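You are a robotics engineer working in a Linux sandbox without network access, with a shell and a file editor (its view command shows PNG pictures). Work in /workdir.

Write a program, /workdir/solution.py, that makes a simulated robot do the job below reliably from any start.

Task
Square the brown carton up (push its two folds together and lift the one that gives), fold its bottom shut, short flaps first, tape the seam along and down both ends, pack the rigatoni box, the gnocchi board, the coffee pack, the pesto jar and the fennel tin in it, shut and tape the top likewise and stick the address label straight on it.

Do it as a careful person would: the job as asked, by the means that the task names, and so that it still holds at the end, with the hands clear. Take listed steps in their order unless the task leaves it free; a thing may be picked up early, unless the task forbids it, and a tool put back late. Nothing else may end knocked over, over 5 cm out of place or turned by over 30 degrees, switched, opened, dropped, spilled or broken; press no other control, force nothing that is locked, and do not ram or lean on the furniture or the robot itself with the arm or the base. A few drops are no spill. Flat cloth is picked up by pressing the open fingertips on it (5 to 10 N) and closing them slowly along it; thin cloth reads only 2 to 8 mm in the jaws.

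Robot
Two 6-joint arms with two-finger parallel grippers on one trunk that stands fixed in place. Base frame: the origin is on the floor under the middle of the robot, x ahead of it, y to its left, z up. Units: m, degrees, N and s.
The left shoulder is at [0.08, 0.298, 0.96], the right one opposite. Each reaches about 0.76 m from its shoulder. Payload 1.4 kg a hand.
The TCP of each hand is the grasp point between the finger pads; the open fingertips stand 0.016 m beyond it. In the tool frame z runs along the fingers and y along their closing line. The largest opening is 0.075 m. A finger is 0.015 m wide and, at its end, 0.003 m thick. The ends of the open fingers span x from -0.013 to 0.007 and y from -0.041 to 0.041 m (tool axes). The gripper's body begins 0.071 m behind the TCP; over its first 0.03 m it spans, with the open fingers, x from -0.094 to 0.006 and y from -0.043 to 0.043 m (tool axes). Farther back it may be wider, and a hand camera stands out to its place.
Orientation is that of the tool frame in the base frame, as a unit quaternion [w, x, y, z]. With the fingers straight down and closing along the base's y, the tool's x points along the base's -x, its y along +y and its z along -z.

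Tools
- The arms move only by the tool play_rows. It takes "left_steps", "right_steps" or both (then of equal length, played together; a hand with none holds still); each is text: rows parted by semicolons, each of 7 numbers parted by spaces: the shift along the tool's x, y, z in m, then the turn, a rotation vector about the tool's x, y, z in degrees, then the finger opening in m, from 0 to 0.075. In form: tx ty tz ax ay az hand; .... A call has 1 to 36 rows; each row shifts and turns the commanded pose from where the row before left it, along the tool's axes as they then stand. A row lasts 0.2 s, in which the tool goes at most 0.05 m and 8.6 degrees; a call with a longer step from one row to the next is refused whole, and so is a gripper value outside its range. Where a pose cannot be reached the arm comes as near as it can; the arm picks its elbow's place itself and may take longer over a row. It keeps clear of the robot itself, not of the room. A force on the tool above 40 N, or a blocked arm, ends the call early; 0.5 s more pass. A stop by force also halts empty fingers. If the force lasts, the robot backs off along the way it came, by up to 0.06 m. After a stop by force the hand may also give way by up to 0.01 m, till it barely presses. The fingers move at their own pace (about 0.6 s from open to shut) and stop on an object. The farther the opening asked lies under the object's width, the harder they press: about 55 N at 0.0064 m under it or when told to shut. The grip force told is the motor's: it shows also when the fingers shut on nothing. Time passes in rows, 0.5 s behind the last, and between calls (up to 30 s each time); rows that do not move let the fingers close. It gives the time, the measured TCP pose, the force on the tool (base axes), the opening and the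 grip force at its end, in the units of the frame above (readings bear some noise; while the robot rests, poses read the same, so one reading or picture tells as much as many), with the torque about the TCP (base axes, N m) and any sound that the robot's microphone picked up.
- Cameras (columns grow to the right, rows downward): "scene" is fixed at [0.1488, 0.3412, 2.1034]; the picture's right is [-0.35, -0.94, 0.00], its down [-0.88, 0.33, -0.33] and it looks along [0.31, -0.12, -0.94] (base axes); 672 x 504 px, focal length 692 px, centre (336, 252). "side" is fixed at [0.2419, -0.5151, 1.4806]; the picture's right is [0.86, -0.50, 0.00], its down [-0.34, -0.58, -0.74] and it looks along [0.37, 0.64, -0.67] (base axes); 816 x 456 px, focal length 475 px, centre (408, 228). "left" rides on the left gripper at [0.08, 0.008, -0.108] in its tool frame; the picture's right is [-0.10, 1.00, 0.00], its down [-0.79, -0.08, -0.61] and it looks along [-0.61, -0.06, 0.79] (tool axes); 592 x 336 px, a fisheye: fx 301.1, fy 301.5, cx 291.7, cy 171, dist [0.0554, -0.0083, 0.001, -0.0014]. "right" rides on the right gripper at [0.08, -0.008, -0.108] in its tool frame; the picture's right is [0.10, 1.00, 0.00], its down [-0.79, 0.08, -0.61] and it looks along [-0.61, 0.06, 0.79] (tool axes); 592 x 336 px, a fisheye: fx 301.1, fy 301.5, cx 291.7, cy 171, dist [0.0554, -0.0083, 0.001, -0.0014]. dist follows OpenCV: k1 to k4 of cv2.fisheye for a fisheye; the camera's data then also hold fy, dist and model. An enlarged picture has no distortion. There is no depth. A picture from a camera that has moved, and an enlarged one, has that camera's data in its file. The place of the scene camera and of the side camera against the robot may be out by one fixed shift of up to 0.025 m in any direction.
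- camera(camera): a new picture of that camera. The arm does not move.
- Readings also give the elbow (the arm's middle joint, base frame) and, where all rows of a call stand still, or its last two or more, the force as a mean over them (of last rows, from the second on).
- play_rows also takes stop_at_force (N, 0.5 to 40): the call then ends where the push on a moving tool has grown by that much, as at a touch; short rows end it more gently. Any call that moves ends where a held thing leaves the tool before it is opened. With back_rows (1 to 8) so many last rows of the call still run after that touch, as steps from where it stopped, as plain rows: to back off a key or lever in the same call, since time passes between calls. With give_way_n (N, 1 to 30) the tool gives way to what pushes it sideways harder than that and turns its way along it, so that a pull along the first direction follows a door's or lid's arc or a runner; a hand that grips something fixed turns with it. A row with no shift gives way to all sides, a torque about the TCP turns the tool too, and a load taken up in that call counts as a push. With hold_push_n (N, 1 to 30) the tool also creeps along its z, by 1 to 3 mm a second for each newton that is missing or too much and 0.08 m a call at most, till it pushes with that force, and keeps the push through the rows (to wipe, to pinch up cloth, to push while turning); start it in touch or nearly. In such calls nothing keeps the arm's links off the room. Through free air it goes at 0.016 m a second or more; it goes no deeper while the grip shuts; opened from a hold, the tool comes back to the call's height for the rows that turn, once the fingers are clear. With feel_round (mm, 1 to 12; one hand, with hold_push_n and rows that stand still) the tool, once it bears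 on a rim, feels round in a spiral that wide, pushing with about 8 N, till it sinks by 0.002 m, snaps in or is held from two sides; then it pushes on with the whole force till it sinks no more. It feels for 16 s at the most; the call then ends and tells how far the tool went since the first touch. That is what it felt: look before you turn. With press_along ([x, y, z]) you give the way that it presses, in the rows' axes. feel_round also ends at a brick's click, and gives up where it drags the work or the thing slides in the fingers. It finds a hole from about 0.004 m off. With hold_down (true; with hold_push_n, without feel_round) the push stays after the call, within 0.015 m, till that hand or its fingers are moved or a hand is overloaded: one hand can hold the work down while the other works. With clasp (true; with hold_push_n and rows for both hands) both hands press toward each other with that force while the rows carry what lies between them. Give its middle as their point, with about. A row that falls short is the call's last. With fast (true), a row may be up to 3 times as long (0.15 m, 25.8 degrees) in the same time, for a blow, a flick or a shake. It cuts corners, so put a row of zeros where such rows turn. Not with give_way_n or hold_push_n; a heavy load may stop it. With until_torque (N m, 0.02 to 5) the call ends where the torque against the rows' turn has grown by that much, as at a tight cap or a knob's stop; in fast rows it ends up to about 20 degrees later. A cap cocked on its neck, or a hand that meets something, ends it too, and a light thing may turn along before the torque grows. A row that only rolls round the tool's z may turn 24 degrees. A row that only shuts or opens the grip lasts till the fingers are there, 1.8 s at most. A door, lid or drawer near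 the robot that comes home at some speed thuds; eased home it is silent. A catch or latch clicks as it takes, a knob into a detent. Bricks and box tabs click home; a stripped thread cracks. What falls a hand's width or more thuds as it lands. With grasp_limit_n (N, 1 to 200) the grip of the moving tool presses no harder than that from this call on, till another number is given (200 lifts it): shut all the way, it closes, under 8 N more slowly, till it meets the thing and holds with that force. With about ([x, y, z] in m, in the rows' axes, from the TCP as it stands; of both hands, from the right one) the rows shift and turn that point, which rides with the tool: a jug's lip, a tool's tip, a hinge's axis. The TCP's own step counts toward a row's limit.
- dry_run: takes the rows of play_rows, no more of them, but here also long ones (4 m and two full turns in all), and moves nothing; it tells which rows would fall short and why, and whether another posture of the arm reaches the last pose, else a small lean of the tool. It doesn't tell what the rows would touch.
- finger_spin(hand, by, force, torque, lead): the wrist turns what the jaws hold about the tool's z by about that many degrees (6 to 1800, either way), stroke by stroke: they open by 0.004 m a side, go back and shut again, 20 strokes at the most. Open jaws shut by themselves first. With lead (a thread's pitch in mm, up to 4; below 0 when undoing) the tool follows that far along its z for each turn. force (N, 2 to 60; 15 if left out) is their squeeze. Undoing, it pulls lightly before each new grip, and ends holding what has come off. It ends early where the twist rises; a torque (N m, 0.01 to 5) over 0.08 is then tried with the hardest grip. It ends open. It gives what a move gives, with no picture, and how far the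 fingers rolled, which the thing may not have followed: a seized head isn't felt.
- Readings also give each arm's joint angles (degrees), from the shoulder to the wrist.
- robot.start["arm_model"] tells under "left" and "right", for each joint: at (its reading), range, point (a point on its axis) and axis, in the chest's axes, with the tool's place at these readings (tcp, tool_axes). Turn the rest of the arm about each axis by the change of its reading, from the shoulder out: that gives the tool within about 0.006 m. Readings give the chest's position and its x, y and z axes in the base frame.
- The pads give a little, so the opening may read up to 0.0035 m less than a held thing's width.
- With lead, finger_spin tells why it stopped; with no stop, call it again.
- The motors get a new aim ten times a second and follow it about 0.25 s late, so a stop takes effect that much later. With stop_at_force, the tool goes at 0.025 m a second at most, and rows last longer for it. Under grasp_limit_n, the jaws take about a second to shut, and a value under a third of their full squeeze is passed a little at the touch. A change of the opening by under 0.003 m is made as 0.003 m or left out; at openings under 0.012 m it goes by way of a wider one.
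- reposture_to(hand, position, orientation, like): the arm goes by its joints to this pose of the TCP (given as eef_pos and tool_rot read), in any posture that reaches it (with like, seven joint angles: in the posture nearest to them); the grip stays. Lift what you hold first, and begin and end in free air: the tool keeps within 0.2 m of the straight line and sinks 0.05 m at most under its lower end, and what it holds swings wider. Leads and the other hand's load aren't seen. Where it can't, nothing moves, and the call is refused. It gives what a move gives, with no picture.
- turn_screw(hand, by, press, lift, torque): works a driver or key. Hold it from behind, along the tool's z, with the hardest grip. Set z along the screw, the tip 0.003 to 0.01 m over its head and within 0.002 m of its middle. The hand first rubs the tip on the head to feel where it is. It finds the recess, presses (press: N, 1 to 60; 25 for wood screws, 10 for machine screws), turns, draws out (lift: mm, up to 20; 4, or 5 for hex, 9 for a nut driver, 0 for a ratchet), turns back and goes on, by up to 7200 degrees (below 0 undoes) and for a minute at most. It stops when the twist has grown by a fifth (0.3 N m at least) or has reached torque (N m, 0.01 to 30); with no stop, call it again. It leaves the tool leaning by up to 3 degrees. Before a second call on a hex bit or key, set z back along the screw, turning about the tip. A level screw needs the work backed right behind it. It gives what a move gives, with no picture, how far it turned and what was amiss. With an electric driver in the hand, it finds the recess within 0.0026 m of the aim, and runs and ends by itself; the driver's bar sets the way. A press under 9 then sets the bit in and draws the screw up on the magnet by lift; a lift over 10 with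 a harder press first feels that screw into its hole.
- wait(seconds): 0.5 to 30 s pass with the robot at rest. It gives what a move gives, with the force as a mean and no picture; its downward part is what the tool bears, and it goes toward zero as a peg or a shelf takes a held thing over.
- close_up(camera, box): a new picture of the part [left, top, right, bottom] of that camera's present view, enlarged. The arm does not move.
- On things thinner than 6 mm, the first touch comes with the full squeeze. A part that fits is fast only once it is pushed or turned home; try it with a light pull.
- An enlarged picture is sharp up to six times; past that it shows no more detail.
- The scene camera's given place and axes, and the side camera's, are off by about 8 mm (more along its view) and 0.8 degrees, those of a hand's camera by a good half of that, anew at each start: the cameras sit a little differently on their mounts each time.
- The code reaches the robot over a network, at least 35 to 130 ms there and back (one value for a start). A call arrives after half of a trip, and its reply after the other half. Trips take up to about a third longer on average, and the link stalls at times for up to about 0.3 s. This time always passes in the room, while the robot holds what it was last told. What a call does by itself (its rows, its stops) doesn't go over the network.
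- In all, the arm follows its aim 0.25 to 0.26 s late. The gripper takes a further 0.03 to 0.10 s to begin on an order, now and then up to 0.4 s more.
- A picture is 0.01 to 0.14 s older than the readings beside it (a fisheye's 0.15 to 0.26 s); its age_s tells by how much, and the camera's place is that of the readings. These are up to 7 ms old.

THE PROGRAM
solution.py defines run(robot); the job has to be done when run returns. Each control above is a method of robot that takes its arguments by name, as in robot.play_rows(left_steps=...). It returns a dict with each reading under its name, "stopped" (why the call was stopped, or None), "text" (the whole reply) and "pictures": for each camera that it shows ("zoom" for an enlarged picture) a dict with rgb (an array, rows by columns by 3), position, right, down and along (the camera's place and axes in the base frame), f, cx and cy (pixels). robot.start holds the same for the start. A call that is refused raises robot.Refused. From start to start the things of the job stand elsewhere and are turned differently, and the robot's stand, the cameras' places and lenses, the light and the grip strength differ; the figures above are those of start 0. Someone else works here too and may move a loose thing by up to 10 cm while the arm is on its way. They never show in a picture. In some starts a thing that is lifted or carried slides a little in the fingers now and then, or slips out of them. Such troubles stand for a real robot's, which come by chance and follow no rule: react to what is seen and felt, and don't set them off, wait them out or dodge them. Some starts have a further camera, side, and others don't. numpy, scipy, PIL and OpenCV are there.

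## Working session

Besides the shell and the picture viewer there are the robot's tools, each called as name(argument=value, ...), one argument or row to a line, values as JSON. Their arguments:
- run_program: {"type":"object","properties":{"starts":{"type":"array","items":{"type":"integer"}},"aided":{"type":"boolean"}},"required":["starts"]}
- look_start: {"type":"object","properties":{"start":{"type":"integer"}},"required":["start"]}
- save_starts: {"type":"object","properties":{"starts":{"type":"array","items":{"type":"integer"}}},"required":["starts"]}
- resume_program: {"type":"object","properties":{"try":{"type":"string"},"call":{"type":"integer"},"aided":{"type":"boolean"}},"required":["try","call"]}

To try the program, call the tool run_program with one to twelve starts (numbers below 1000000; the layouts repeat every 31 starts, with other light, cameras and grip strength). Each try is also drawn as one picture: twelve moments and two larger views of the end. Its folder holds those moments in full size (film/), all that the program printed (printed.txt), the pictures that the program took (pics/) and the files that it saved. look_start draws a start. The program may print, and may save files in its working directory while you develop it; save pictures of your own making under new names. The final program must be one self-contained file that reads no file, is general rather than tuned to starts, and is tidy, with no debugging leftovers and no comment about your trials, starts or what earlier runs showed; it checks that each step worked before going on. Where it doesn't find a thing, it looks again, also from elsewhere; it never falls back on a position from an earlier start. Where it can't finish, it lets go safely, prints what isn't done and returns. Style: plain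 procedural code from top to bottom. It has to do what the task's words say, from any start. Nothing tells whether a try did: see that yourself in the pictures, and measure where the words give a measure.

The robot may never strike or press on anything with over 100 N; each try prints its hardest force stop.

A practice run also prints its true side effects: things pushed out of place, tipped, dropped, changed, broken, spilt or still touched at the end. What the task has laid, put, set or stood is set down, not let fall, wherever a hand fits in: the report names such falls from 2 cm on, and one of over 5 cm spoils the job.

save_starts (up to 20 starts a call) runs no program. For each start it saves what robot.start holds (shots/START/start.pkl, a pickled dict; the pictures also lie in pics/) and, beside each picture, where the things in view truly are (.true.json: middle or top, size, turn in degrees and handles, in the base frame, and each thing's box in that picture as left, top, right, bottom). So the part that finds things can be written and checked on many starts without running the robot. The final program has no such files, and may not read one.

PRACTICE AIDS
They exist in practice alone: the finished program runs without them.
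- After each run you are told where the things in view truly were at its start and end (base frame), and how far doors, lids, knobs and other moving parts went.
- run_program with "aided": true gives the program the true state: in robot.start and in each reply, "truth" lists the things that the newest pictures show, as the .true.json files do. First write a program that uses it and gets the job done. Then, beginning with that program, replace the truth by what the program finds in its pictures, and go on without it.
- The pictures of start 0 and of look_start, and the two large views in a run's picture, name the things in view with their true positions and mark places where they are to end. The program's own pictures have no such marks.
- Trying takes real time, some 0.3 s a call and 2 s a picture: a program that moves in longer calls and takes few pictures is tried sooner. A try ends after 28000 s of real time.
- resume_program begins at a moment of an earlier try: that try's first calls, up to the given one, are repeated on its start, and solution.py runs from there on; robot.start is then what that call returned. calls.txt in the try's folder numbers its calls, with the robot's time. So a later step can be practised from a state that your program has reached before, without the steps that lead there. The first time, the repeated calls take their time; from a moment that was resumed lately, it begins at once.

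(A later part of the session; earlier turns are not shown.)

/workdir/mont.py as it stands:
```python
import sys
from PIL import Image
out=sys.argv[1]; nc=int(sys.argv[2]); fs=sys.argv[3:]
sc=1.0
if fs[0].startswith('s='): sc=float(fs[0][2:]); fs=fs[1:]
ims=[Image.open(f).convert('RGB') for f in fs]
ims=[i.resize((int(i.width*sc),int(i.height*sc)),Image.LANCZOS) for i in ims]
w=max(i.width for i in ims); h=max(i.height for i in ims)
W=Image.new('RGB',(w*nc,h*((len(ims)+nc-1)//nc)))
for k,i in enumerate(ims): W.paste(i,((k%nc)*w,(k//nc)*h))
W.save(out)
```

```bash
cd /workdir; cat plan.py; ls -la --time-style=full-iso runs | tail -30
```

```text
CAMERA = vec(0.08, 0, -0.108)
REST = vec(8, -55, 130, 75, 90, 0)
ROLLER, HUB, HANDLE, GUN_MASS = 0.012, vec(-0.099, 0.06, 0), vec(-0.193, 0.036, -0.003), vec(-0.113, 0.045, 0)


def block(middle, yaw, length, breadth, top, bottom=TABLE):
    return vec(middle[0], middle[1], (top + bottom) / 2), rz(yaw), vec(length, breadth, top - bottom) / 2


STAND = block((0, 0), 0, 0.316, 0.86, 0.893, 0.82)


def loose_blocks(without=None):
    """The goods on the table, the label's feeder and the tape gun."""
    blocks = [block(at.p, at.yaw, S.shapes[name].size[0], S.shapes[name].size[-1], at.p[2])
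              for name, at in S.goods.items() if name != without]
    if S.label:
        blocks.append(block(S.label.p + 0.026 * rz(S.label.yaw) @ X, S.label.yaw, 0.15, 0.14, 0.82))
    if S.gun:
        G = rz(S.gun.yaw)
        blocks += [block(S.gun.p, S.gun.yaw, 0.11, 0.11, 0.8), block(S.gun.p + G @ vec(-0.04, -0.035, 0), S.gun.yaw, 0.32, 0.06, 0.8)]
    return blocks


def room_blocks():
    """The table, the robot's stand, all that lies to the left of the goods, and the leaflet's place behind them."""
    return [block((0.5, 0), 0, 3, 3, TABLE, 0), STAND,
            block((0.5, S.bounds[1] + 0.5), 0, 3, 1, 2), block((S.bounds[0] + 0.5, 0.11), 0, 1, 0.46, 1.0)]


def carton_block(box):
    return block(box.c, heading(box.F), 2 * HALF_WIDE + 0.01, 2 * HALF_LONG + 0.01, box.c[2] + FLAP * cos(min(box.upper)))


def gaps(points, blocks):
    """How far each point is from the nearest block."""
    middle, F, half = (np.array(part) for part in zip(*blocks))
    d = np.abs(np.einsum("...mj,mjk->...mk", points[..., None, :] - middle, F)) - half
    return (np.linalg.norm(np.maximum(d, 0), axis=-1) + np.minimum(d.max(-1), 0)).min(-1)


def to_spare(hand, way):
    """How many degrees the joints have left at a waypoint; below 0, it is out of reach."""
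    errors = S.errors[hand]
    q, spare = solve_arm(hand, way.p - errors[6:9], way.R)
    return min(spare + 3, (q - errors[:6] - LIMITS[:, 0]).min(), (LIMITS[:, 1] - q + errors[:6]).min(), q[2] - 24 + min(spare, 0))


def strain(pairs, blocks=()):
    """How many degrees the joints lack for these waypoints of the hands, plus the millimetres that they lack in room."""
    total = 0.0
    for hand, way in (item for pair in pairs for item in pair.items()):
        points, radii = arm_balls(hand, way)
        elbow_bound = ramp(points[-1, 0], [-0.05, 0.15], [0.38, S.bounds[1]])
        from_stand = (gaps(points, [STAND]) - radii).min()
        lacks = [0.028 - from_stand, 3 * (0.021 - from_stand), points[-1, 1] + radii[-1] - elbow_bound]
        if blocks:
            lacks.append(0.012 - (gaps(points, blocks) - radii).min())
        total += max(0, 3 - to_spare(hand, way)) + 1000 * np.maximum(0, lacks).sum()
    return total


def cheapest(options, extra):
    """Of pairs of a cost and a choice, the one that costs least when the extra cost of its choice is added."""
    best = (np.inf, None)
    for cost, choice in sorted(options, key=lambda option: option[0]):
        if cost < best[0]:
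            best = min(best, (cost + extra(choice), choice), key=lambda option: option[0])
    return best


def arm_balls(hand, way):
    """The arm from its elbow on, as middles and radii."""
    q = solve_arm(hand, way.p, way.R)[0]
    shoulder, elbow, pitch, wrist, _, _ = arm_points(hand, q)
    half = (0.075 if way.grip is None else way.grip) / 2
    fingers = [(x, s * y, z, r) for s in (1, -1) for x, y, z, r in
               ((0.003, half + 0.001, 0.012, 0.003), (-0.009, half + 0.001, 0.012, 0.003), (-0.004, half + 0.006, -0.015, 0.007),
                (-0.03, half + 0.006, -0.015, 0.007), (-0.012, half + 0.022, -0.058, 0.009), (-0.07, half + 0.022, -0.058, 0.009),
                (-0.005, 0.035, -0.083, 0.012), (-0.083, 0.035, -0.083, 0.012))]
    own = np.array(fingers + [(-0.044, 0, -0.125, 0.032), (-0.044, 0, -0.166, 0.035), (*CAMERA, 0.022)])
    motor = wrist + 0.065 * unit(np.cross(np.cross(Z, pitch - shoulder), pitch - wrist))
    points = np.vstack([way.p + own[:, :3] @ way.R.T, motor, np.linspace(pitch, elbow, 5)])
    return points, np.r_[own[:, 3], 0.03, [0.042] * 5]


def leeway(hand, way, blocks):
    """The room between the arm and the blocks."""
    points, radii = arm_balls(hand, way)
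    return (gaps(points, blocks) - radii).min()


def get_to(goals, rest=0):
    """Like travel, with a second try after backing off."""
    if not tried(travel, goals, rest):
        travel(goals, rest)


def look_at(hand, target, distance, azimuths, blocks=()):
    """Takes a picture of the target with the hand's camera, from as steeply above as the arm allows."""
    blocks, now = [*blocks, *room_blocks(), *loose_blocks()], solve_arm(hand, *S.cmd[hand][:2])[0]

    def view(azimuth, tilt):
        R = tool(azimuth, tilt - 20)
        way = Way(target - distance * tool(azimuth, tilt) @ Z - R @ CAMERA, R, 0.075)
        swing = np.abs(solve_arm(hand, way.p, R)[0] - now).max()
        return tilt + 0.1 * swing + 9999 * max(0, 0.025 - leeway(hand, way, blocks)) + 50 * strain([{hand: way}]), way

    get_to({hand: min((view(a, t) for a in azimuths for t in range(0, 61, 10)), key=lambda v: v[0])[1]}, rest=1)
    return snap(hand)


def free_spot(ideal, work, yaws=(0,), extra=lambda box: 0, inset=0.09):
    """The carton as near to the ideal as it stands well on the table, is clear of other things, and lets the hands work."""
    shifts, options = np.arange(-0.18, 0.181, 0.01), []
    moves = np.stack(np.meshgrid(shifts, shifts, [0.0]), -1).reshape(-1, 3)
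    for yaw in yaws:
        box = moved(ideal, (0, 0, yaw))
        rim = np.array([on(box, a * HALF_WIDE, b * HALF_LONG, up) for a in (-1, -0.5, 0, 0.5, 1) for b in np.linspace(-1, 1, 7)
                        for up in (-WALL, -0.04, 0.02, FLAP)]) * vec(1, 1, 0) + (TABLE + 0.01) * Z
        gap = np.array([gaps(moves + point, loose_blocks()) for point in np.unique(rim.round(3), axis=0)]).min(0)
        short = np.maximum(S.edge + inset - middle_of(box)[0], 0.19 - rim[:, 0].min()) - moves[:, 0]
        costs = np.linalg.norm(moves, axis=1) + 0.002 * abs(yaw) + 10 * np.maximum(0, 0.02 - gap) + 20 * np.maximum(0, short)
        options += [(costs[k], moved(box, moves[k])) for k in np.argsort(costs)[:500]]
    return cheapest(options, lambda box: 0.008 * (strain(work(box), loose_blocks()) + extra(box)))[1]


def watch(box):
    """Puts both hands up beside the carton, with their cameras on it."""
    middle = middle_of(box)
    get_to({h: tip(vec(min(middle[0] - 0.07, 0.36), middle[1] + 0.21 * s, middle[2] + 0.17), tool(-65 * s, 28), 0.075)
            for h, s in SIDE.items()}, rest=1)


def carton_pictures(box):
    return [snap("scene", middle_of(box), 0.25), snap("left"), snap("right")]


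def go_to_rest():
    rest = {h: Way(*arm_points(h, REST)[4:], 0.075) for h in SIDE}
    away = {h: way for h, way in rest.items() if np.linalg.norm(way.p - S.cmd[h].p) > 0.001 or h in S.adrift}
    if away:
        get_to(away)


def best_fit(pics, guesses, reach, turns=(0,)):
    """The best fit that begins at one of the guesses or, while none is good, within the reach of them."""
    steps = np.arange(-reach, reach + 0.01, 0.06)
    shifts = [(x, y, a) for a in turns for x in steps for y in steps] + [(0, 0, 20), (0, 0, -20)]
    fits = []
    for shift in sorted(shifts, key=lambda shift: np.linalg.norm(shift * vec(1, 1, 0.004))):
        fits += [fit_carton(pics, moved(box, shift)) for box in guesses]
        if max(fit.support for fit in fits) > 0.6:
            break
    return max(fits, key=lambda fit: fit.support)


def locate(*guesses):
    """Looks where the carton is and how it stands. If it isn't near a guess, looks for it with the arms out of the way."""
    watch(guesses[0])
    fit = best_fit(carton_pictures(guesses[0]), guesses, 0.06)
    if fit.support < 0.42:
        go_to_rest()
        scene = snap("scene", middle_of(guesses[0]), 0.4)
        rough = best_fit([scene], guesses, 0.18, (0, 30, -30)).box
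        watch(rough)
        fit = best_fit([scene, snap("left"), snap("right")], [rough, *guesses], 0.06)
        need(fit.support > 0.3, "the carton is not to be seen as it should stand")
    S.around = [carton_block(fit.box)]
    return fit
drwxr-xr-x   4 agent agent 4096 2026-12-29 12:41:02.777508274 +0000 064_start65
drwxr-xr-x   4 agent agent 4096 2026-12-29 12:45:07.761517228 +0000 064_start72
drwxr-xr-x   4 agent agent 4096 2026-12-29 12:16:49.209455147 +0000 064_start75
drwxr-xr-x   4 agent agent 4096 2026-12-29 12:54:41.001538179 +0000 064_start76
drwxr-xr-x   4 agent agent 4096 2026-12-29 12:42:15.545510934 +0000 064_start77
drwxr-xr-x   4 agent agent 4096 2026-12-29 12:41:20.597508925 +0000 064_start79
drwxr-xr-x   4 agent agent 4096 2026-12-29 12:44:09.921515114 +0000 064_start81
drwxr-xr-x   4 agent agent 4096 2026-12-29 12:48:54.949525531 +0000 064_start84
drwxr-xr-x   4 agent agent 4096 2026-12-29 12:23:40.617470184 +0000 064_start86
drwxr-xr-x   4 agent agent 4096 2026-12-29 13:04:43.545560202 +0000 064_start89
drwxr-xr-x   4 agent agent 4096 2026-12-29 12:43:32.713513754 +0000 064_start90
drwxr-xr-x   4 agent agent 4096 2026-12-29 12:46:51.001521001 +0000 064_start92
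drwxr-xr-x   4 agent agent 4096 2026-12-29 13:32:23.577620875 +0000 065_start89
drwxr-xr-x   4 agent agent 4096 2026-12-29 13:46:51.421652594 +0000 066_start89
drwxr-xr-x   4 agent agent 4096 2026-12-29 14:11:31.817706701 +0000 067_start89
drwxr-xr-x   4 agent agent 4096 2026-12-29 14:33:56.793755859 +0000 068_start89
drwxr-xr-x   4 agent agent 4096 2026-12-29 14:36:48.005762116 +0000 069_start89
drwxr-xr-x   4 agent agent 4096 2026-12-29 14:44:08.745778225 +0000 070_start89
drwxr-xr-x   4 agent agent 4096 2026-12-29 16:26:58.722003733 +0000 071_start100
drwxr-xr-x   4 agent agent 4096 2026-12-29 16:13:58.061975200 +0000 071_start64
drwxr-xr-x   4 agent agent 4096 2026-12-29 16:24:54.261999184 +0000 071_start75
drwxr-xr-x   4 agent agent 4096 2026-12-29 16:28:05.982006191 +0000 071_start80
drwxr-xr-x   4 agent agent 4096 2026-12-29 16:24:54.257999184 +0000 071_start82
drwxr-xr-x   4 agent agent 4096 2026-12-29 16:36:34.002024759 +0000 071_start83
drwxr-xr-x   4 agent agent 4096 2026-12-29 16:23:02.441995097 +0000 071_start85
drwxr-xr-x   4 agent agent 4096 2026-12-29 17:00:06.198076373 +0000 071_start86
drwxr-xr-x   4 agent agent 4096 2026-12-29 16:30:18.734011043 +0000 071_start87
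drwxr-xr-x   4 agent agent 4096 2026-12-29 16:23:59.801997193 +0000 071_start88
drwxr-xr-x   4 agent agent 4096 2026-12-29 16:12:16.157971476 +0000 071_start89
drwxr-xr-x   4 agent agent 4096 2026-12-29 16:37:33.918026949 +0000 071_start91
```

```bash
cd /workdir; ls runs/071_start89 runs/071_start89/pics | head -150 | tr '\n' ' '; echo; cat l2.sh; grep -n "s7\|<s" runs/071_start89/log.txt | head -20; cat ana.py; cat dev.py | head -150
```

```text
runs/071_start89: calls.txt film film.png loc_080.pkl loc_092.pkl loc_104.pkl loc_144.pkl loc_155.pkl loc_215.pkl loc_226.pkl loc_242.pkl loc_254.pkl log.txt mark_s0.pkl mark_s1.pkl mark_s2.pkl mark_s3.pkl mark_s4.pkl mark_s5.pkl mark_turn0.pkl p096_hang.pkl p096_hang.png p184_half.pkl p184_half.png p199_down.pkl p199_down.png p234_hang.pkl p234_hang.png p246_hang.pkl p246_hang.png p474_hooked.pkl p474_hooked.png p505_hooked.pkl p505_hooked.png p523_hooked.pkl p523_hooked.png p551_STOP.pkl p551_STOP.png p555_STOP.pkl p555_STOP.png p557_STOP.pkl p557_STOP.png p560_STOP.pkl p560_STOP.png pics printed.txt solution.py states.pkl trace.txt  runs/071_start89/pics: 000_left.json 000_left.png 000_right.json 000_right.png 000_scene.json 000_scene.png 000_side.json 000_side.png 002_scene.json 002_scene.png 003_zoom.json 003_zoom.png 006_left.json 006_left.png 009_left.json 009_left.png 011_left.json 011_left.png 013_left.json 013_left.png 016_left.json 016_left.png 018_left.json 018_left.png 021_left.json 021_left.png 023_left.json 023_left.png 026_left.json 026_left.png 028_left.json 028_left.png 033_right.json 033_right.png 036_right.json 036_right.png 038_right.json 038_right.png 040_right.json 040_right.png 043_right.json 043_right.png 045_right.json 045_right.png 048_right.json 048_right.png 050_right.json 050_right.png 052_right.json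 052_right.png 055_right.json 055_right.png 057_zoom.json 057_zoom.png 059_scene.json 059_scene.png 061_scene.json 061_scene.png 064_left.json 064_left.png 065_scene.json 065_scene.png 068_left.json 068_left.png 069_scene.json 069_scene.png 071_left.json 071_left.png 072_scene.json 072_scene.png 074_left.json 074_left.png 075_scene.json 075_scene.png 078_left.json 078_left.png 079_scene.json 079_scene.png 082_scene.json 082_scene.png 095_zoom.json 095_zoom.png 096_left.json 096_left.png 097_right.json 097_right.png 111_zoom.json 111_zoom.png 112_left.json 112_left.png 113_right.json 113_right.png 119_zoom.json 119_zoom.png 125_zoom.json 125_zoom.png 126_left.json 126_left.png 
#!/bin/bash
# l2.sh run_start from to [width]
sed -n "/$2/,/$3/p" /workdir/runs/${1/_/_start}/log.txt | grep -av '^[0-9]*:[a-z][a-z0-9]*$\|^PRINT.*stopped in\|^EASED' | sed 's/  */ /g; s/\. / /g; s/\.\]/]/g; s/\[ /[/g; s/ [0-9]*s>/>/; s/; the commanded.*//; s/(the readings.*//; s/stopped in //; s/ hand)/)/; s/the force on the tool passed its limit at/F/; s/Stopped: //; s/is not where it was seen/moved/; s/\(\.[0-9][0-9]\)[0-9]*/\1/g' | cut -c1-110 | paste -sd'|' | cut -c1-${4:-1500}
9:<s0 68 105s>
14:<s1 92 162s>
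17:<s2 104 184s>
19:<s3 144 263s>
41:<s4 230 435s>
46:<s5 254 478s>
import pickle,sys,glob,numpy as np
src=''.join(open(f).read() for f in ['kin.py','mot.py','see.py','plan.py','job.py','pack.py'])+open('dev.py').read()
exec(src)
def states(d):
    f=open(d+'/states.pkl','rb'); L=[]
    while True:
        try: L.append(pickle.load(f))
        except EOFError: return L
def load(st):
    n,d,p,t=st; S.__dict__.update(unplain(d)); TRUTH.clear(); TRUTH.update(t); NC[0]=n
import json
def picture(d,name,st=None):
    j=json.load(open(d+'/pics/'+name+'.json')); cam=name.split('_')[1]; cam='scene' if cam=='zoom' else cam
    pic={k:(vec(*v) if isinstance(v,list) and k!='dist' else v) for k,v in j.items()}; pic['rgb']=np.array(Image.open(d+'/pics/'+name+'.png').convert('RGB'))
    S.last={}
    for h in SIDE:
        q=Rot.from_matrix(S.sent[h][1]).as_quat(); S.last.update({h+'_eef_pos':list(S.sent[h][0]),h+'_tool_rot':[q[3],*q[:3]],h+'_grip_width':S.cmd[h].grip})
    return developed(pic,cam)
def out(*a): sys.stdout.write(' '.join(map(str,a))+'\n')
log=lambda *a:0
def picmap(d):
    calls=[l.split() for l in open(d+'/calls.txt')]; n=[int(c[0]) for c in calls if c[-1] in('camera','close_up')]
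    names=sorted(f.split('/')[-1][:-4] for f in glob.glob(d+'/pics/*.png') if not f.split('/')[-1].startswith('000'))
    names.sort(key=lambda s:int(s.split('_')[0])); return dict(zip(n,names))

import time, pickle, base64, zlib, traceback
from PIL import Image
np.set_printoptions(precision=3, suppress=True, linewidth=200)
NC=[0]; TRUTH={}; WARNED={}; PEEK=[()]; NP=[0]; PICS0={}
def log(*a):
    with open('log.txt','a') as f: print(*a,file=f)
def print(*a,file=None,_p=print):
    if file is None: log('PRINT',NC[0],*a); _p(*a)
    else: _p(*a,file=file)
def force(hand): return vec(*S.last.get(hand+'_mean force', S.last[hand+'_ft_force']))
_call=call
def call(tool,**args):
    t=time.time()
    r=_call(tool,**args); NC[0]+=1
    with open('trace.txt','a') as f:
        s='%d %s t=%s real=%.1f '%(NC[0],tool,S.last['time_s'],time.time()-t)+str({k:v for k,v in args.items() if not k.endswith('_steps')})
        for h in SIDE:
            if h+'_steps' in args:
                p,R=pose(h); s+='\n    %s cmd %s err %s rot %s ff %s F %s w %.4f q %s'%(h[0],contact(h,S.cmd[h]).round(3),((contact(h)-contact(h,S.cmd[h]))*1000).round(0),turn_of(R@S.cmd[h][1].T).round(0),S.cmd[h].push.round(0),force(h).round(0),width(h),S.last[h+'_joint angles'])
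        extra=[l for l in r['text'].split('\n') if l and not l.startswith(('left_','right_','chest','time_s','right joints allow','left joints allow','stops so far','head pan'))]
        if tool not in('camera','close_up') and (extra or r['stopped']):
            s+='\n    !! %s %s'%(r['stopped'],extra)
            if r['stopped'] or any(not e.startswith('heard: rip') for e in extra): log('!!',NC[0],(r['stopped'] or ' | '.join(extra))[:110])
        print(s,file=f)
    if 'truth' in r: TRUTH.update({t['name']:dict(t,call=NC[0]) for t in r['truth']})
    return r
def plain(v):
    if isinstance(v,tuple) and type(v).__name__=='Good': return ('GD',[(d,k) for d in('GOODS','TOPPLED') for k,x in globals()[d].items() if x is v][0])
    if isinstance(v,tuple) and hasattr(v,'_fields'): return ('NT',type(v).__name__,tuple(v))
    if isinstance(v,dict): return {k:(np.zeros(x.shape[:2]+(0,),np.uint8) if k in('rgb','red') else plain(x)) for k,x in v.items()}
    return v
def unplain(v):
    if isinstance(v,tuple) and len(v)==2 and isinstance(v[0],str) and v[0]=='GD': return globals()[v[1][0]][v[1][1]]
    if isinstance(v,tuple) and len(v)==3 and isinstance(v[0],str) and v[0]=='NT': return globals()[v[1]](*v[2])
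    if isinstance(v,dict): return {k:unplain(x) for k,x in v.items()}
    return v
def snapshot():
    if not PICS0: PICS0.update(plain(S.robot.start['pictures']))
    return NC[0],{k:plain(v) for k,v in S.__dict__.items() if k not in('robot','last')},PICS0,TRUTH
_play=play
def play(*a,**k):
    try: _play(*a,**k)
    except Stopped:
        peek('STOP',1); raise
    with open('states.pkl','ab') as f: pickle.dump(snapshot(),f)
def save(pic,name):
    Image.fromarray(np.ascontiguousarray(pic['rgb'])).save(name+'.png')
    pickle.dump({k:v for k,v in pic.items() if k!='rgb'},open(name+'.pkl','wb'))
def shot(name,cam,P=None,half=0.2):
    snapshot(); cam=cam if cam in PICS0 else 'scene'; full=PICS0[cam]
    if P is None or cam in SIDE: p=call('camera',camera=cam)['pictures'][cam]
    else:
        H,W=full['rgb'].shape[:2]; u,v=np.clip(project(full,P),20,(W-20,H-20)); r=half*full['f']/np.linalg.norm(P-full['position'])
        p=call('close_up',camera=cam,box=[int(max(0,u-r)),int(max(0,v-r*H/W)),int(min(W,u+r)),int(min(H,v+r*H/W))])['pictures']['zoom']
    save(p,name); return p
def mark(name):
    pickle.dump(snapshot(),open('mark_%s.pkl'%name,'wb')); log('<%s %d %.0fs>'%(name,NC[0],S.last['time_s']))
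def restore(robot):
    n,d,p,t=pickle.loads(zlib.decompress(base64.b64decode(RESUME[min(RESUME,key=lambda t:abs(t-robot.start.get('time_s',0)))])))
    NC[0]=n; S.heard=""; S.firmer=0; S.shapes=dict(GOODS); S.gun_taken=False; S.carried=None; S.__dict__.update(unplain(d)); PICS0.update(p); TRUTH.update(t); S.robot=robot
    S.last=robot.start; S.gun_home=getattr(S,'gun_home',S.gun)
    if 'left_eef_pos' not in S.last: call('wait',seconds=0.5)
def truly(name):
    t=TRUTH.get(name); return t and t['call']>NC[0]-3 and Find(gauge(t['centre']),t['yaw']+bearing(S.gauge[0]@X),t['tilt'])
def versus(name,at,odd=0):
    t=truly(name)
    if odd and at.score>1.42 and (not t or np.linalg.norm((at.p-t.p)[:2])<0.008): return ''
    return '%s %.2f'%(name[:3],at.score)+(' e%s %.0f'%(((at.p-t.p)[:2]*1000).round(0),wrap(2*(at.yaw-t.yaw))/2) if t else '')
def inspect(box,tag):
    shot(tag+'_l','left'); shot(tag+'_r','right'); shot(tag+'_s','scene',box.c,0.18)
def angles():
    return ' '.join('%s=%.0f'%(''.join(w[0] for w in n.split()[2:]),t['now']) for n,t in sorted(TRUTH.items()) if 'now' in t and t['call']>NC[0]-4 and (abs(t['now'])>1.5) and not n.endswith(('left wall','back wall')))
_eased=eased
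def eased(hand,p,R,spare=3.0):
    p1,R1=_eased(hand,p,R,spare); d=np.linalg.norm(turn_of(R1@R.T)); e=np.linalg.norm(p1+R1@S.point[hand]-p-R@S.point[hand])*1000
    if d+e>8 and d+e>WARNED.get((hand,NC[0]),(0,))[0]: WARNED[hand,NC[0]]=(d+e,'%s %s %s %.0fdeg %.0fmm'%([f.name for f in traceback.extract_stack() if f.name not in('play','command','eased','travel','swing_path','guide','<genexpr>','<dictcomp>')][-1],p.round(2),solve_arm(hand,p,R)[0].round(0),d,e))
    return p1,R1
def peek(n,always=0,c=None,half=0.36):
    NP[0]+=1
    if always or PEEK[0] is None or n in PEEK[0]:
        shot('p%03d_%s'%(NC[0],n),'side',getattr(S,'focus',vec(0.42,-0.07,0.86)) if c is None else c,half); log('%d:%s'%(NC[0],n),*([angles()] if always else []))
def gauge(p):
    G,a,b=S.gauge; return b+G@(vec(*p)-a)
_study_carton=study_carton
def study_carton():
    snapshot(); TRUTH.update({t['name']:dict(t,call=0) for t in S.robot.start.get('truth',[])})
    box=_study_carton(); S.gauge=(np.eye(3),ZERO,ZERO)
    if 'brown carton' in TRUTH:
        c=TRUTH['brown carton']; F=rz(c['yaw']+90); S.gauge=(rz(heading(box.F))@F.T,vec(*c['centre'][:2],0)-0.085*F@Y,middle_of(box)*vec(1,1,0))
    log('cal',(S.gauge[2]-S.gauge[1])*1000,'%.1f'%bearing(S.gauge[0]@X),[S.errors[h][:6].round(1) for h in SIDE]); return box
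_carton_pictures=carton_pictures; KEPT=[None]
def carton_pictures(box):
    KEPT[0]=_carton_pictures(box); return KEPT[0]
def packed(pic): return dict({k:v for k,v in pic.items() if k not in('raw','red')},rgb=cv2.imencode('.png',np.clip(np.where(pic['rgb']>0,np.maximum(pic['rgb'],2),0),0,255).astype(np.uint8))[1])
_locate=locate
def locate(*guesses):
    box=guesses[0]; s=''; tm=None; r=None
    try: r=_locate(*guesses)
    finally: pickle.dump(([packed(p) for p in KEPT[0]],[tuple(b) for b in guesses],dict(TRUTH),S.gauge,NC[0]),open('loc_%03d.pkl'%NC[0],'wb'))
    m=middle_of(r.box); S.focus=m; k=[all(np.all(a==b) for a,b in zip(g[2:],r.box[2:])) and is_lying(g)==is_lying(r.box) for g in guesses].index(True)
    s='%.0f,%.0f/%.0f'%(*m[:2]*100,heading(r.box.F))+(' g%d'%k if k else '')+' s%.2f'%r.support
    if np.linalg.norm((r.box.c-box.c)[:2])>0.012: s+=' off %s'%((r.box.c-box.c)[:2]*1000).round(0)
    if abs(r.shape[0]-90)>6: s+=' a%.0f'%r.shape[0]
    if 0<r.box.upper[1]<90: s+=' %s'%r.shape[1:3].round(0)
    new={k:t for k,t in TRUTH.items() if t['call']>NC[0]-4}
    for p,q in (('brown carton','brown carton back wall'),('brown carton left wall','brown carton right wall')):
        if p in new and q in new: tm=gauge((vec(*new[p]['centre'])+new[q]['centre'])/2)
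    if tm is not None and np.linalg.norm((m-tm)[:2])>0.004: s+=' ERR %s'%((m-tm)*1000).round(0)
    a=[w for w in angles().split() if not any(lo<=float(w.split('=')[1])<=hi for lo,hi in ((-4,4),(50,55),(85,93)))]
    log('L%d'%NC[0],s,*a); return r
EASY=dict(unclasp=26,clasp=26,take_good=27,stow=27)
def report():
    W={}
    for k,v in WARNED.items(): W[k[0],v[1].split()[0]]=max(W.get((k[0],v[1].split()[0]),(0,)),(v[0],k[1],v[1]))
    for k,v in W.items():
        if k[1]!='watch' and v[0]>EASY.get(k[1],14): log('EASED',k[0],*v[1:])
    WARNED.clear()
whole=run
def run(robot):
    try: main(robot)
    except (Stopped,Unfinished) as e: log('FAIL',type(e).__name__,str(e)[:60],[f.name for f in traceback.extract_tb(e.__traceback__)][2:5])
    except Exception: log(traceback.format_exc()[-700:])
    report(); log('END',NC[0],S.last['time_s'])
```

```bash
cd /workdir; ./l2.sh 071_89 '^cal' '<s0' 900; ./l2.sh 071_89 '<s5' END 3000; ls runs/071_start89/pics/*.png | sed 's/.*\///; s/.png//' | tr '\n' ' ' | cut -c600-; sed -n 1,140p pack.py
```

```text
cal [-4.68 -2.22 0 ] -0.2 [array([0.4, 0.4, -0 , -0.3, 0.1, 0.6]), array([0.3, -0.4, 0.7, 0.7, 1.5, 1.1])]|seek rig 1.30|faint 0.56 0.54 False|faint 0.46 0.58 False|faint 0.85 1.31 False|faint 0.43 1.31 True|faint 0.69 0.36 False|gun 1.40 1.30 2|<s0 68>
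<s5 254>|seek rig 1.32|faint 1.01 1.31 True|rig 1.01 e[321 72] -14 |r fen 1.6/8/-4|in [2 -1 -0]|l cof 1.7/-0/-0|r cof 1.4/1/2|in [1 1 1]|l pes 1.7/-3/-1|r pes 1.7/2/-5|in [1 -0 0]|l rig 0.4/-11/-22|PRINT 335 the rigatoni box moved|seek rig 1.30|faint 1.00 1.31 True|rig 1.00 e[321 74] -14 |l rig 0.4/-14/-18|PRINT 350 the rigatoni box is not in the jaws|seek rig 1.33|faint 1.00 0.84 False|faint 1.17 0.60 True|faint 0.97 1.33 True|rig 0.97 e[320 74] -11 |l rig 0.4/-16/-23|PRINT 371 the rigatoni box is not in the jaws|seek rig 1.31|faint 1.01 0.91 False|faint 1.15 0.90 True|faint 0.99 1.32 True|rig 0.99 e[319 72] -11 |l rig 0.4/-14/-22|PRINT 392 the rigatoni box is not in the jaws|seek rig 1.34|faint 1.00 0.63 False|faint 0.66 0.56 False|faint 1.03 1.35 True|rig 1.03 e[321 73] -14 |l rig 0.3/-11/-26|PRINT 413 the rigatoni box is not in the jaws|seek rig 1.37|faint 1.00 1.38 True|rig 1.00 e[324 70] -14 |l rig 0.4/-5/-23|PRINT 428 the rigatoni box is not in the jaws|seek rig 1.37|faint 0.99 1.38 True|rig 0.99 e[326 71] -14 |l rig 0.4/-10/-23|PRINT 443 the rigatoni box is not in the jaws|seek rig 1.36|faint 0.93 1.38 True|faint 0.93 1.38 True|faint 0.41 0.64 False|faint 0.74 0.27 False|faint 0.99 1.38 False|faint 0.86 0.26 False|faint 0.60 0.54 False|plan gno 27|seek rig 1.35|faint 1.02 0.83 False|faint 1.15 0.87 True|faint 1.12 1.35 True|rig 1.12 e[256 64] -25 |l rig 0.4/11/-20|PRINT 492 the rigatoni box moved|seek rig 1.35|faint 1.09 1.34 True|rig 1.09 e[255 64] -25 |plan gno 22|seek rig 1.34|faint 1.01 0.67 False|faint 1.16 0.85 True|faint 1.21 1.34 True|rig 1.21 e[189 52] -28 |plan gno 17|seek rig 1.30|faint 1.13 1.30 False|faint 1.21 1.30 True|rig 1.21 e[161 39] -19 |plan gno 16|l gno 1.7/1/-2|seek rig 1.53|faint 0.75 0.46 False|!! 551 row 7 (left): the arm was blocked (forearm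 on something outside)|552:STOP bbf=90 rbf=90 rw=90|!! 553 the left forearm leant on something, up to 7 N | hardest press of base, trunk or arm so far: 40 N|!! 554 the left forearm leant on something, up to 7 N | hardest press of base, trunk or arm so far: 40 N|!! 555 row 5 (left): the arm was blocked|556:STOP bbf=90 rbf=90 rw=90|!! 557 row 3 (left): the arm was blocked|558:STOP bbf=90 rbf=90 rw=90|!! 559 the left forearm leant on something, up to 6 N | hardest press of base, trunk or arm so far: 40 N|!! 560 row 4 (left): the arm was blocked|561:STOP bbf=90 rbf=90 rw=90|pack_goods find_goods seek_good look_at|!! 562 hardest press of base, trunk or arm so far: 40 N|!! 563 hardest press of base, trunk or arm so far: 40 N|!! 564 hardest press of base, trunk or arm so far: 40 N|!! 565 hardest press of base, trunk or arm so far: 40 N|!! 566 hardest press of base, trunk or arm so far: 40 N|!! 567 hardest press of base, trunk or arm so far: 40 N|END 567 1150.3
1_left 252_right 262_zoom 263_left 264_right 266_zoom 267_left 268_right 273_zoom 279_zoom 280_left 281_right 286_zoom 291_zoom 292_left 293_right 296_scene 298_left 299_scene 301_zoom 304_right 316_scene 317_zoom 320_left 330_scene 331_zoom 334_right 346_scene 347_zoom 350_left 359_scene 360_zoom 363_right 374_scene 375_zoom 378_left 383_scene 385_left 386_scene 388_zoom 391_left 398_scene 400_left 401_scene 403_left 404_scene 406_left 407_scene 409_zoom 412_left 419_scene 421_left 422_scene 424_left 425_scene 427_left 428_scene 430_zoom 433_left 440_scene 442_left 443_scene 445_left 446_scene 448_left 449_scene 451_zoom 454_left 461_scene 463_left 464_scene 466_zoom 469_left 476_scene 478_left 479_scene 481_zoom 484_left 491_scene 493_left 494_scene 496_left 497_scene 499_left 500_scene 502_left 503_scene 505_left 506_scene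 508_left 509_scene 511_left 512_scene 514_zoom 518_zoom 521_scene 523_left 524_scene 526_left 527_scene 529_left 530_scene 532_zoom 535_left 540_scene 542_left 543_scene 545_zoom 549_zoom 552_scene 554_left 555_scene 557_left 558_scene 560_left 561_scene 563_zoom 567_zoom 570_scene 572_left 573_scene 575_left 576_scene 578_zoom 581_left 590_scene 592_left 593_scene 595_zoom 599_zoom 601_zoom 604_zoom 


Grasp = namedtuple("Grasp", "tilt offset twist lean", defaults=(0.0, 0.0, 0.0))


def is_long(name):
    return len(GOODS[name].size) > 1


def grasp_height(name, grasp):
    """How high above the foot of one of the goods the TCP goes."""
    return max(0.6 * S.shapes[name].height, 0.016 * cos(grasp.tilt) + 0.0075 * abs(sin(grasp.tilt)) + 0.04 * abs(sin(grasp.lean)))


def round_good(name, at, grasp, back=0.0):
    """The open hand round one of the goods, or drawn back from there. The fingers are tilted toward its yaw."""
    R = rz(at.yaw + grasp.twist) @ rx(grasp.lean) @ ry(-grasp.tilt) @ DOWN
    return Way(vec(*at.p[:2], TABLE + grasp_height(name, grasp)) + grasp.offset * rz(at.yaw) @ X - back * R @ Z, R, 0.075)


def packing_grasp(name):
    return Grasp(0, 0.02) if is_long(name) else Grasp(35)


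def fetching_grasps(name):
    """Grasps for the left hand, each with a cost for how awkward it is."""
    length, low = GOODS[name].size[0], GOODS[name].height < 0.02
    tilts = (-30, -15, 0, 15, 30, 40, 44 if low else 50)
    if not is_long(name):
        return [(0.1 * abs(tilt - 20), Grasp(tilt)) for tilt in tilts] + [(6, Grasp(50, -0.01))]
    return [(0.1 * abs(tilt - 10) + 10 * abs(part) + 0.2 * abs(twist) + 0.25 * abs(lean), Grasp(tilt, part * length, twist, lean))
            for tilt in tilts for part in (0, -0.2, 0.2, -0.36) for twist in (0, 10, -10, 20, -20)
            for lean in ((0, 8, -8) if low else (0, 10, -10, 20, -20))]


def hindrance(hand, name, at, grasp):
    blocks = [*S.around, *room_blocks()[2:], *loose_blocks(name)]
    return strain([{hand: round_good(name, at, grasp, back)} for back in (0, 0.07)], blocks)


def best_grasp(hand, name, at, grasps):
    """Gives what hinders the best grasp, the thing with the yaw along which it is taken, and that grasp."""
    outward = bearing(at.p - vec(0.06, 0.3 * SIDE[hand], 0))
    if len(S.shapes[name].size) == 1:
        yaws = outward + np.arange(-120, 121, 20)
    else:
        yaws = at.yaw + np.arange(0, 360, 180 if is_long(name) else 90)
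    at, grasp = cheapest([(cost + 0.02 * abs(wrap(yaw - outward)), (at._replace(yaw=yaw), grasp)) for yaw in yaws for cost, grasp in grasps],
                         lambda choice: 2 * hindrance(hand, name, *choice))[1]
    return hindrance(hand, name, at, grasp), at, grasp


def handover_spot(box, name, at, grasp):
    """A free place beside the carton where the left hand can set the thing down and the right hand can take it, after its cost."""
    def extra(spot):
        cost = 3000 * max(0, 0.01 + GOODS[name].size[0] / 2 - gaps(spot.p, S.around + loose_blocks(name)))
        cost += hindrance("left", name, spot, grasp._replace(twist=0, lean=0)) if cost < 60 else 0
        return cost + sum(best_grasp("right", name, spot._replace(p=spot.p + slip), [(0, packing_grasp(name))])[0] if cost < 60 else 500
                          for slip in (vec(0.008, 0.008, 0), vec(0, -0.008, 0)))

    spots = [Find(vec(x, box.c[1] + HALF_LONG + y, at.p[2]), yaw, 0) for x in np.arange(max(0.3, S.edge + 0.055), 0.49, 0.02)
             for y in np.arange(0.07, 0.2, 0.02) for yaw in range(-160, 121, 20)]
    return cheapest([(20 * np.linalg.norm(spot.p - vec(0.38, 0.05, at.p[2])) + 30 * max(0, S.edge + 0.11 - spot.p[0])
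                      + 0.02 * abs(spot.yaw + 20), spot) for spot in spots], extra)


def in_slot(box, name, far, level, up=0.0, grip=None):
    """The right hand with one of the goods in the carton: long ones on the right, round ones on the left, in two rows."""
    grasp, lean = packing_grasp(name), 20 * far
    height = CARD + level + grasp_height(name, grasp) * cos(lean) + 0.026 * sin(lean)
    return Way(on(box, 0.037 if far else -0.021, -0.006 if is_long(name) else 0.066, height - WALL + up),
               box.F @ ry(-lean) @ tool(90, grasp.tilt), grip)


def packing(box):
    return [{"right": in_slot(box, name, far, 0, up)} for name in ("coffee pack", "pesto jar") for far in (0, 1) for up in (0, 0.22)]


def packing_spot():
    return free_spot(standing((0.43, -0.17), 0, lower=SHUT), lambda at: packing(at) + holding(at))


def next_slot(name):
    """Whether it goes into the far row, and on what level. The board shares a row with one of the other long things."""
    before = [other for other in S.packed if is_long(other) == is_long(name)]
    if len(before) == 2 or before == ["gnocchi board"]:
        return len(before) == 1, 0 if before[0] == "gnocchi board" and len(before) == 2 else GOODS[before[-1]].height
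    return not before, 0


def lies_inside(box, name):
    pic = snap("scene", box.c, 0.2)
    return max(find_good(pic, S.shapes[name], box.c, (0.07, 0.1), TABLE + level).score for level in (CARD, 0.04)) > 1.1


def find_goods(box, errands):
    """Gives the goods that are seen on the table, and notes those that have slipped into the carton."""
    go_to_rest()
    pic, names = table_picture(), [name for name in reversed(GOODS) if name not in S.packed]
    seen = [name for name in names if spot_good(pic, name)]
    for name in names:
        if name in seen:
            continue
        if name == S.carried and lies_inside(box, name):
            S.packed.append(name)
            del S.goods[name]
        elif seek_good(pic, name, errands[name]):
            seen.append(name)
    go_to_rest()
    return seen


def take_good(hand, name, at, grasp):
    """Goes to one of the goods, makes sure that it still lies there, and grips it."""
    over = round_good(name, at, grasp, 0.07)
    travel({hand: raised(over, max(0.03, (1.0 if hand == "right" else 0.92) - over.p[2]))})
    play({hand: [over]}, rest=1)
    seen = find_good(snap(hand), S.shapes[name], at.p, 0.03)
    along, across, _ = (seen.p - at.p) @ rz(at.yaw)
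    log(hand[0], name[:3], '%.1f/%.0f/%.0f' % (seen.score, 1000 * along, 1000 * across))
    turned = is_long(name) and abs(sin(seen.yaw - at.yaw)) > 0.3
    if seen.score < 0.55 or abs(across) > 0.018 or abs(along) > 0.026 or turned:
        doubt(at.p, name)
    else:
        at = at._replace(p=at.p + np.clip(across, -0.01, 0.01) * rz(at.yaw) @ Y)
    play({hand: [round_good(name, at, grasp, back) for back in (0.05, 0)]}, step=0.012, rest=1)
    if pose(hand)[0][2] > S.cmd[hand].p[2] + 0.01:
        raise Stopped("the fingers did not get round the " + name)
    play({hand: [S.cmd[hand]._replace(grip=0)]}, rest=1, grasp_limit_n=18)
    if width(hand) < 0.03:
        raise Stopped("the %s is not in the jaws" % name)
    S.load[hand], S.sources[hand] = (1.0, ZERO), S.cmd[hand]


def let_go(hand, opening):
    unload(hand)
    play({hand: [S.cmd[hand]._replace(grip=opening)]}, rest=2, grasp_limit_n=200)


def hand_over(box, name, at, grasp):
```

```bash
cd /workdir; d=runs/071_start89/pics; python3 mont.py v/m.png 3 s=0.8 $d/000_scene.png $d/061_scene.png $d/064_left.png $d/065_scene.png $d/069_scene.png $d/068_left.png $d/072_scene.png $d/075_scene.png $d/074_left.png; sed -n 140,363p pack.py
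```

```text
def hand_over(box, name, at, grasp):
    """The left hand brings one of the goods to where the right hand can take it."""
    level, spot = grasp._replace(twist=0, lean=0), handover_spot(box, name, at, grasp)[1]
    take_good("left", name, at, grasp)
    start, end = S.cmd["left"], round_good(name, spot, level)._replace(grip=0)
    play({"left": [raised(start, 0.03)]}, step=0.015)
    inward = (start.p - vec(0.06, 0.3, start.p[2])) / (start.p[0] - 0.06)
    clear = raised(start, 0.03)._replace(p=start.p + 0.03 * Z - max(0, start.p[0] + 0.12 - S.bounds[0]) * inward)
    blocks = loose_blocks(name)
    path = [blend(S.cmd["left"], clear, t) for t in (0.5, 1)] + swing_path("left", raised(end, 0.03), clear)
    if blocks and any(leeway("left", way, blocks) < 0.01 or gaps(way.p * vec(1, 1, 0) + TABLE * Z, blocks) < 0.11 for way in path[:-1]):
        path = [raised(way, 0.05) for way in [S.cmd["left"], *path]]
    play({"left": path + [raised(end, 0.015)]}, step=0.025, swing=6)
    play({"left": [raised(end, -0.003)]}, step=0.008, rest=1)
    S.goods[name] = spot
    let_go("left", 0.075)
    play({"left": [drawn_back(S.cmd["left"], 0.05), raised(drawn_back(S.cmd["left"], 0.06), 0.12)]})


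def hooking(name, at, pulled=0.0, up=0.0):
    """The shut left fingers, leaning over the far edge of one of the goods."""
    outward = bearing(at.p - vec(0.06, 0.3, 0))
    across = rz(at.yaw) @ Y * np.sign(cos(at.yaw + 90 - outward))
    along = -rz(at.yaw) @ X * np.sign(cos(at.yaw - outward))
    edge = at.p + 0.026 * across + 0.015 * along if is_long(name) else at.p + 0.026 * rz(outward) @ X
    return tip(edge + (0.014 - pulled) * rz(outward) @ X + (up - 0.003) * Z, tool(outward, 50), 0)


def draw_nearer(name):
    at = S.goods[name]
    travel({"left": hooking(name, at, 0.05, 0.12)})
    play({"left": [hooking(name, at, 0, 0.03)]})
    play({"left": [hooking(name, at), hooking(name, at, 0.08)]}, step=0.01)
    peek('hooked', c=at.p, half=0.2)
    play({"left": [hooking(name, at, 0.07, 0.02), hooking(name, at, 0.1, 0.15)]})
    S.goods[name] = at._replace(p=at.p - 0.06 * unit((at.p - vec(0.06, 0.3, 0)) * vec(1, 1, 0)))


def stow(box, name, at, grasp):
    """The right hand takes one of the goods and sets it down in the carton."""
    take_good("right", name, at, grasp)
    S.carried, (far, level) = name, next_slot(name)
    start, high = S.cmd["right"], box.c[2] + FLAP + 0.055
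    end = in_slot(box, name, far, level)
    play({"right": [raised(start, 0.02)]}, step=0.012)
    play({"right": [raised(start, high - start.p[2])]})
    play({"right": swing_path("right", raised(end, high - end.p[2]))}, step=0.025, swing=6, rest=1)
    play({"right": [raised(end, 0.03)]}, step=0.018)
    play({"right": [raised(end, -0.002)]}, step=0.008, rest=1)
    log('in', ((pose("right")[0] - end.p) * 1000).round(0))
    if pose("right")[0][2] > end.p[2] + 0.02:
        raise Stopped("the %s did not get down into the carton" % name)
    S.packed.append(name)
    del S.goods[name]
    let_go("right", min(0.075, width("right") + 0.014))
    play({"right": [raised(end, 0.05), raised(end, high - end.p[2])]}, step=0.02)


def pack_goods(box):
    """Packs the goods, the nearest first. Each move begins with a new look."""
    errands, S.carried = dict.fromkeys(GOODS, 0), None
    while len(S.packed) < len(GOODS):
        seen = [name for name in find_goods(box, errands) if errands[name] < 8]
        if len(S.packed) == len(GOODS):
            break
        need(seen, "not packed: " + ", ".join(name for name in GOODS if name not in S.packed))
        again = fit_carton([snap("scene", middle_of(box), 0.25)], box)
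        if again.support < 0.4 or np.linalg.norm(again.box.c - box.c) > 0.007 or abs(heading(again.box.F) - heading(box.F)) > 2.5:
            box = locate(box).box
            box = bring_carton(box, packing_spot())
            go_to_rest()
        board_waits = not any(map(is_long, S.packed)) and not errands["gnocchi board"]
        seen.sort(key=lambda name: np.linalg.norm(S.goods[name].p - vec(0.06, 0.3, 0)) + 0.3 * (name == "gnocchi board" and board_waits))
        plans = {name: best_grasp("right", name, S.goods[name], [(0, packing_grasp(name))]) for name in seen}
        name = next((name for name in seen if plans[name][0] < 3 + 4 * errands[name] and not (name == "gnocchi board" and board_waits)), None)
        if name:
            tried(stow, box, name, *plans[name][1:])
        else:
            plans = {name: best_grasp("left", name, S.goods[name], fetching_grasps(name)) for name in seen}
            name = cheapest([(max(3, plans[name][0]), name) for name in seen],
                            lambda name: max(0, handover_spot(box, name, *plans[name][1:])[0] - 8))[1]
            log('plan', name[:3], '%.0f' % plans[name][0]) if plans[name][0] > 3 else None
            if plans[name][0] > 6 and errands[name] < 3 and strain([{"left": hooking(name, S.goods[name])}]) < 25:
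                tried(draw_nearer, name)
            else:
                tried(hand_over, box, name, *plans[name][1:])
        errands[name] += 1
    return locate(box).box


def at_label(at, dip, back=0.0, up=0.0, grip=0.03):
    """The right hand, lying flat, with the near end of the label between its fingertips."""
    return tip(at.p - (0.045 + back) * rz(at.yaw) @ X + up * Z, tool(at.yaw, 90 - dip, 90), grip)


def label_place(box):
    return Find(on(box, 0.041, 0, CARD), heading(box.F) + 90, 0)


def on_label(box, along, up=0.0, newtons=0.0, across=0.0, grip=0.0):
    return tip(on(box, 0.041 + across, along, CARD + 0.004 + up), box.F @ tool(0, 42), grip, -newtons * Z)


def fetching_label(back=0.0):
    dip = next((dip for dip in range(5, 40, 5) if to_spare("right", at_label(S.label, dip, 0.03)) > 2), 40)
    return [at_label(S.label, dip + 20, 0.07, 0.1), at_label(S.label, dip + 5, 0.04), at_label(S.label, dip, back),
            at_label(S.label, dip + 5, 0.03, 0.012, None), at_label(S.label, dip + 15, 0.08, 0.1, None)]


def labelling(box):
    return [{"right": at_label(label_place(box), 18, 0, 0.009, 0)}, {"right": at_label(label_place(box), 22, 0.04, 0.02, 0)},
            {"left": on_label(box, 0.04)}, {"left": on_label(box, -0.05)}, *holding(box)]


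def in_the_way(box):
    """How many millimetres of room the shut carton takes from the hand that fetches the label."""
    shut = [block(box.c, heading(box.F), 2 * HALF_WIDE, 2 * HALF_LONG, box.c[2])]
    return 1000 * max(0, 0.025 - min(leeway("right", way, shut) for way in fetching_label()))


def labelling_spot():
    return free_spot(standing((0.46, -0.04), -15, SHUT, SHUT), labelling, (0, -10, 10), in_the_way if S.label else lambda box: 0)


def look_for_label():
    """Finds the label on its feeder with the scene camera or, failing that, with the right hand's."""
    go_to_rest()
    rough = find_label(snap("scene"), (0.65, -0.3), (0.22, 0.22), LABEL_LEVEL)
    found = find_label(snap("scene", rough.p, 0.15), rough.p, 0.02, LABEL_LEVEL)
    near = S.label.p if S.label else vec(S.edge + 0.45, -0.27, LABEL_LEVEL)
    for shift in (0, 0.1, -0.1):
        log('label', versus('address label', found))
        if found.score > 1.3:
            break
        found = find_label(look_at("right", near + shift * Y, 0.27, (-30, 0, 30), S.around), near + shift * Y, 0.12, LABEL_LEVEL)
    need(found.score > 1.3, "the label was not found")
    return found


def take_label(back):
    """Pinches the label's free end, so much nearer to its edge than usual, and peels it off the feeder."""
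    high, before, there, off, away = fetching_label(back)
    travel({"right": high})
    play({"right": [before]}, step=0.02, rest=1)
    seen = find_label(snap("scene", S.label.p, 0.15), S.label.p, 0.03, LABEL_LEVEL)
    log('still %.2f %.0f' % (seen.score, 1000 * np.linalg.norm(seen.p - S.label.p)))
    if seen.score < 0.9 or np.linalg.norm(seen.p - S.label.p) > 0.008:
        doubt(S.label.p, "label")
    play({"right": [there]}, step=0.008, rest=1)
    play({"right": [there._replace(grip=0)]}, rest=3, grasp_limit_n=200)
    log('label w', width("right"))
    peek('pinch', c=S.label.p, half=0.2)
    if width("right") > 0.002:
        play({"right": [there, before]}, step=0.012)
        raise Stopped("the jaws have caught the label's feeder")
    play({"right": [off, away]}, step=0.01, rest=1)
    left = find_label(snap("scene", S.label.p, 0.15), S.label.p, 0.01, LABEL_LEVEL)
    log('left %.2f' % left.score)
    peek('taken', c=S.label.p, half=0.25)
    if left.score > 1.2:
        raise Stopped("the label is still on its feeder")


def dab(box, along, across=0.0, grip=0.0):
    """Waypoints that lift the left fingers off the label and press them on it at another place."""
    here = S.cmd["left"]
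    return [here._replace(push=ZERO), raised(here, 0.012)] + [on_label(box, along, up, push, across, grip) for up, push in ((0.012, 0), (0, 0), (0, 10))]


def stick_label(box):
    """Lays the label's far end on the flap, lowers the rest, and presses it on with the left hand."""
    at = label_place(box)
    play({"right": swing_path("right", at_label(at, 18, -0.02, 0.11, None)), "left": swing_path("left", on_label(box, 0.12, 0.1))}, step=0.02, swing=5, rest=2)
    peek('label0', c=at.p, half=0.2)
    play({"right": [at_label(at, 18, 0.102 * (cos(slope) - 1), 0.102 * sin(slope), None) for slope in (42, 32, 22, 12, 5)]}, step=0.008, rest=1)
    peek('label1', c=at.p, half=0.2)
    play({"left": [on_label(box, 0.035, 0.03)]})
    for along in (0.035, 0.005):
        play({"left": dab(box, along)}, step=0.008, rest=1)
    peek('label2', c=at.p, half=0.2)
    play({"right": [at_label(at, 18, 0, 0.011, 0.008), at_label(at, 20, 0.03, 0.012, 0.008)]}, step=0.006, rest=1)
    peek('label3', c=at.p, half=0.2)
    play({"right": [at_label(at, 35, 0.1, 0.08, 0.008)]})
    for place in ((-0.025, 0, 0), (-0.048, 0, 0), (0, 0.024, 0.075), (0, -0.024, 0.075)):
        play({"left": dab(box, *place)}, step=0.012, rest=1)
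    play({"left": [on_label(box, 0, up, 0, -0.024, 0.075) for up in (0, 0.12)]}, step=0.02)


def put_label_on(box):
    for back in (0, 0, 0.005, -0.005, 0.008):
        S.label = look_for_label()
        box = bring_carton(locate(box).box, labelling_spot())
        mark('label')
        if tried(take_label, back):
            tried(stick_label, box)
            break
    at = label_place(locate(box).box)
    inspect(box, 'end')
    go_to_rest()
    found = find_label(snap("scene", at.p, 0.15), at.p, 0.05, at.p[2])
    log('stuck %.2f' % found.score, ((found.p - at.p) @ box.F * 1000).round(0), '%.1f' % wrap(found.yaw - at.yaw))
    need(found.score > 1.2 and abs(wrap(2 * (found.yaw - at.yaw))) < 20, "the label is not seen straight on the carton")


def run(robot):
    begin(robot)
    steps = [("squaring the carton up", square_up), ("standing it bottom up", stand_on_flaps), ("folding the bottom", fold_flaps),
             ("taping the bottom", tape_bottom), ("turning it over", turn_upright), ("packing", pack_goods),
             ("folding the top", fold_flaps), ("taping the top", tape_top), ("sticking the label on", put_label_on)]
    try:
        box = study_carton()
        survey(box)
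        while steps:
            S.box = box
            mark('s%d' % (9 - len(steps)))
            box = steps[0][1](box)
            del steps[0]
    except (Unfinished, Stopped, ValueError, robot.Refused) as why:
        print("Not done (%s): %s." % (why, ", ".join(name for name, _ in steps)))
        log(*[f.name for f in traceback.extract_tb(why.__traceback__)][1:5])
        with suppress(robot.Refused):
            back_off()
    with suppress(Stopped, robot.Refused):
        go_to_rest()
```

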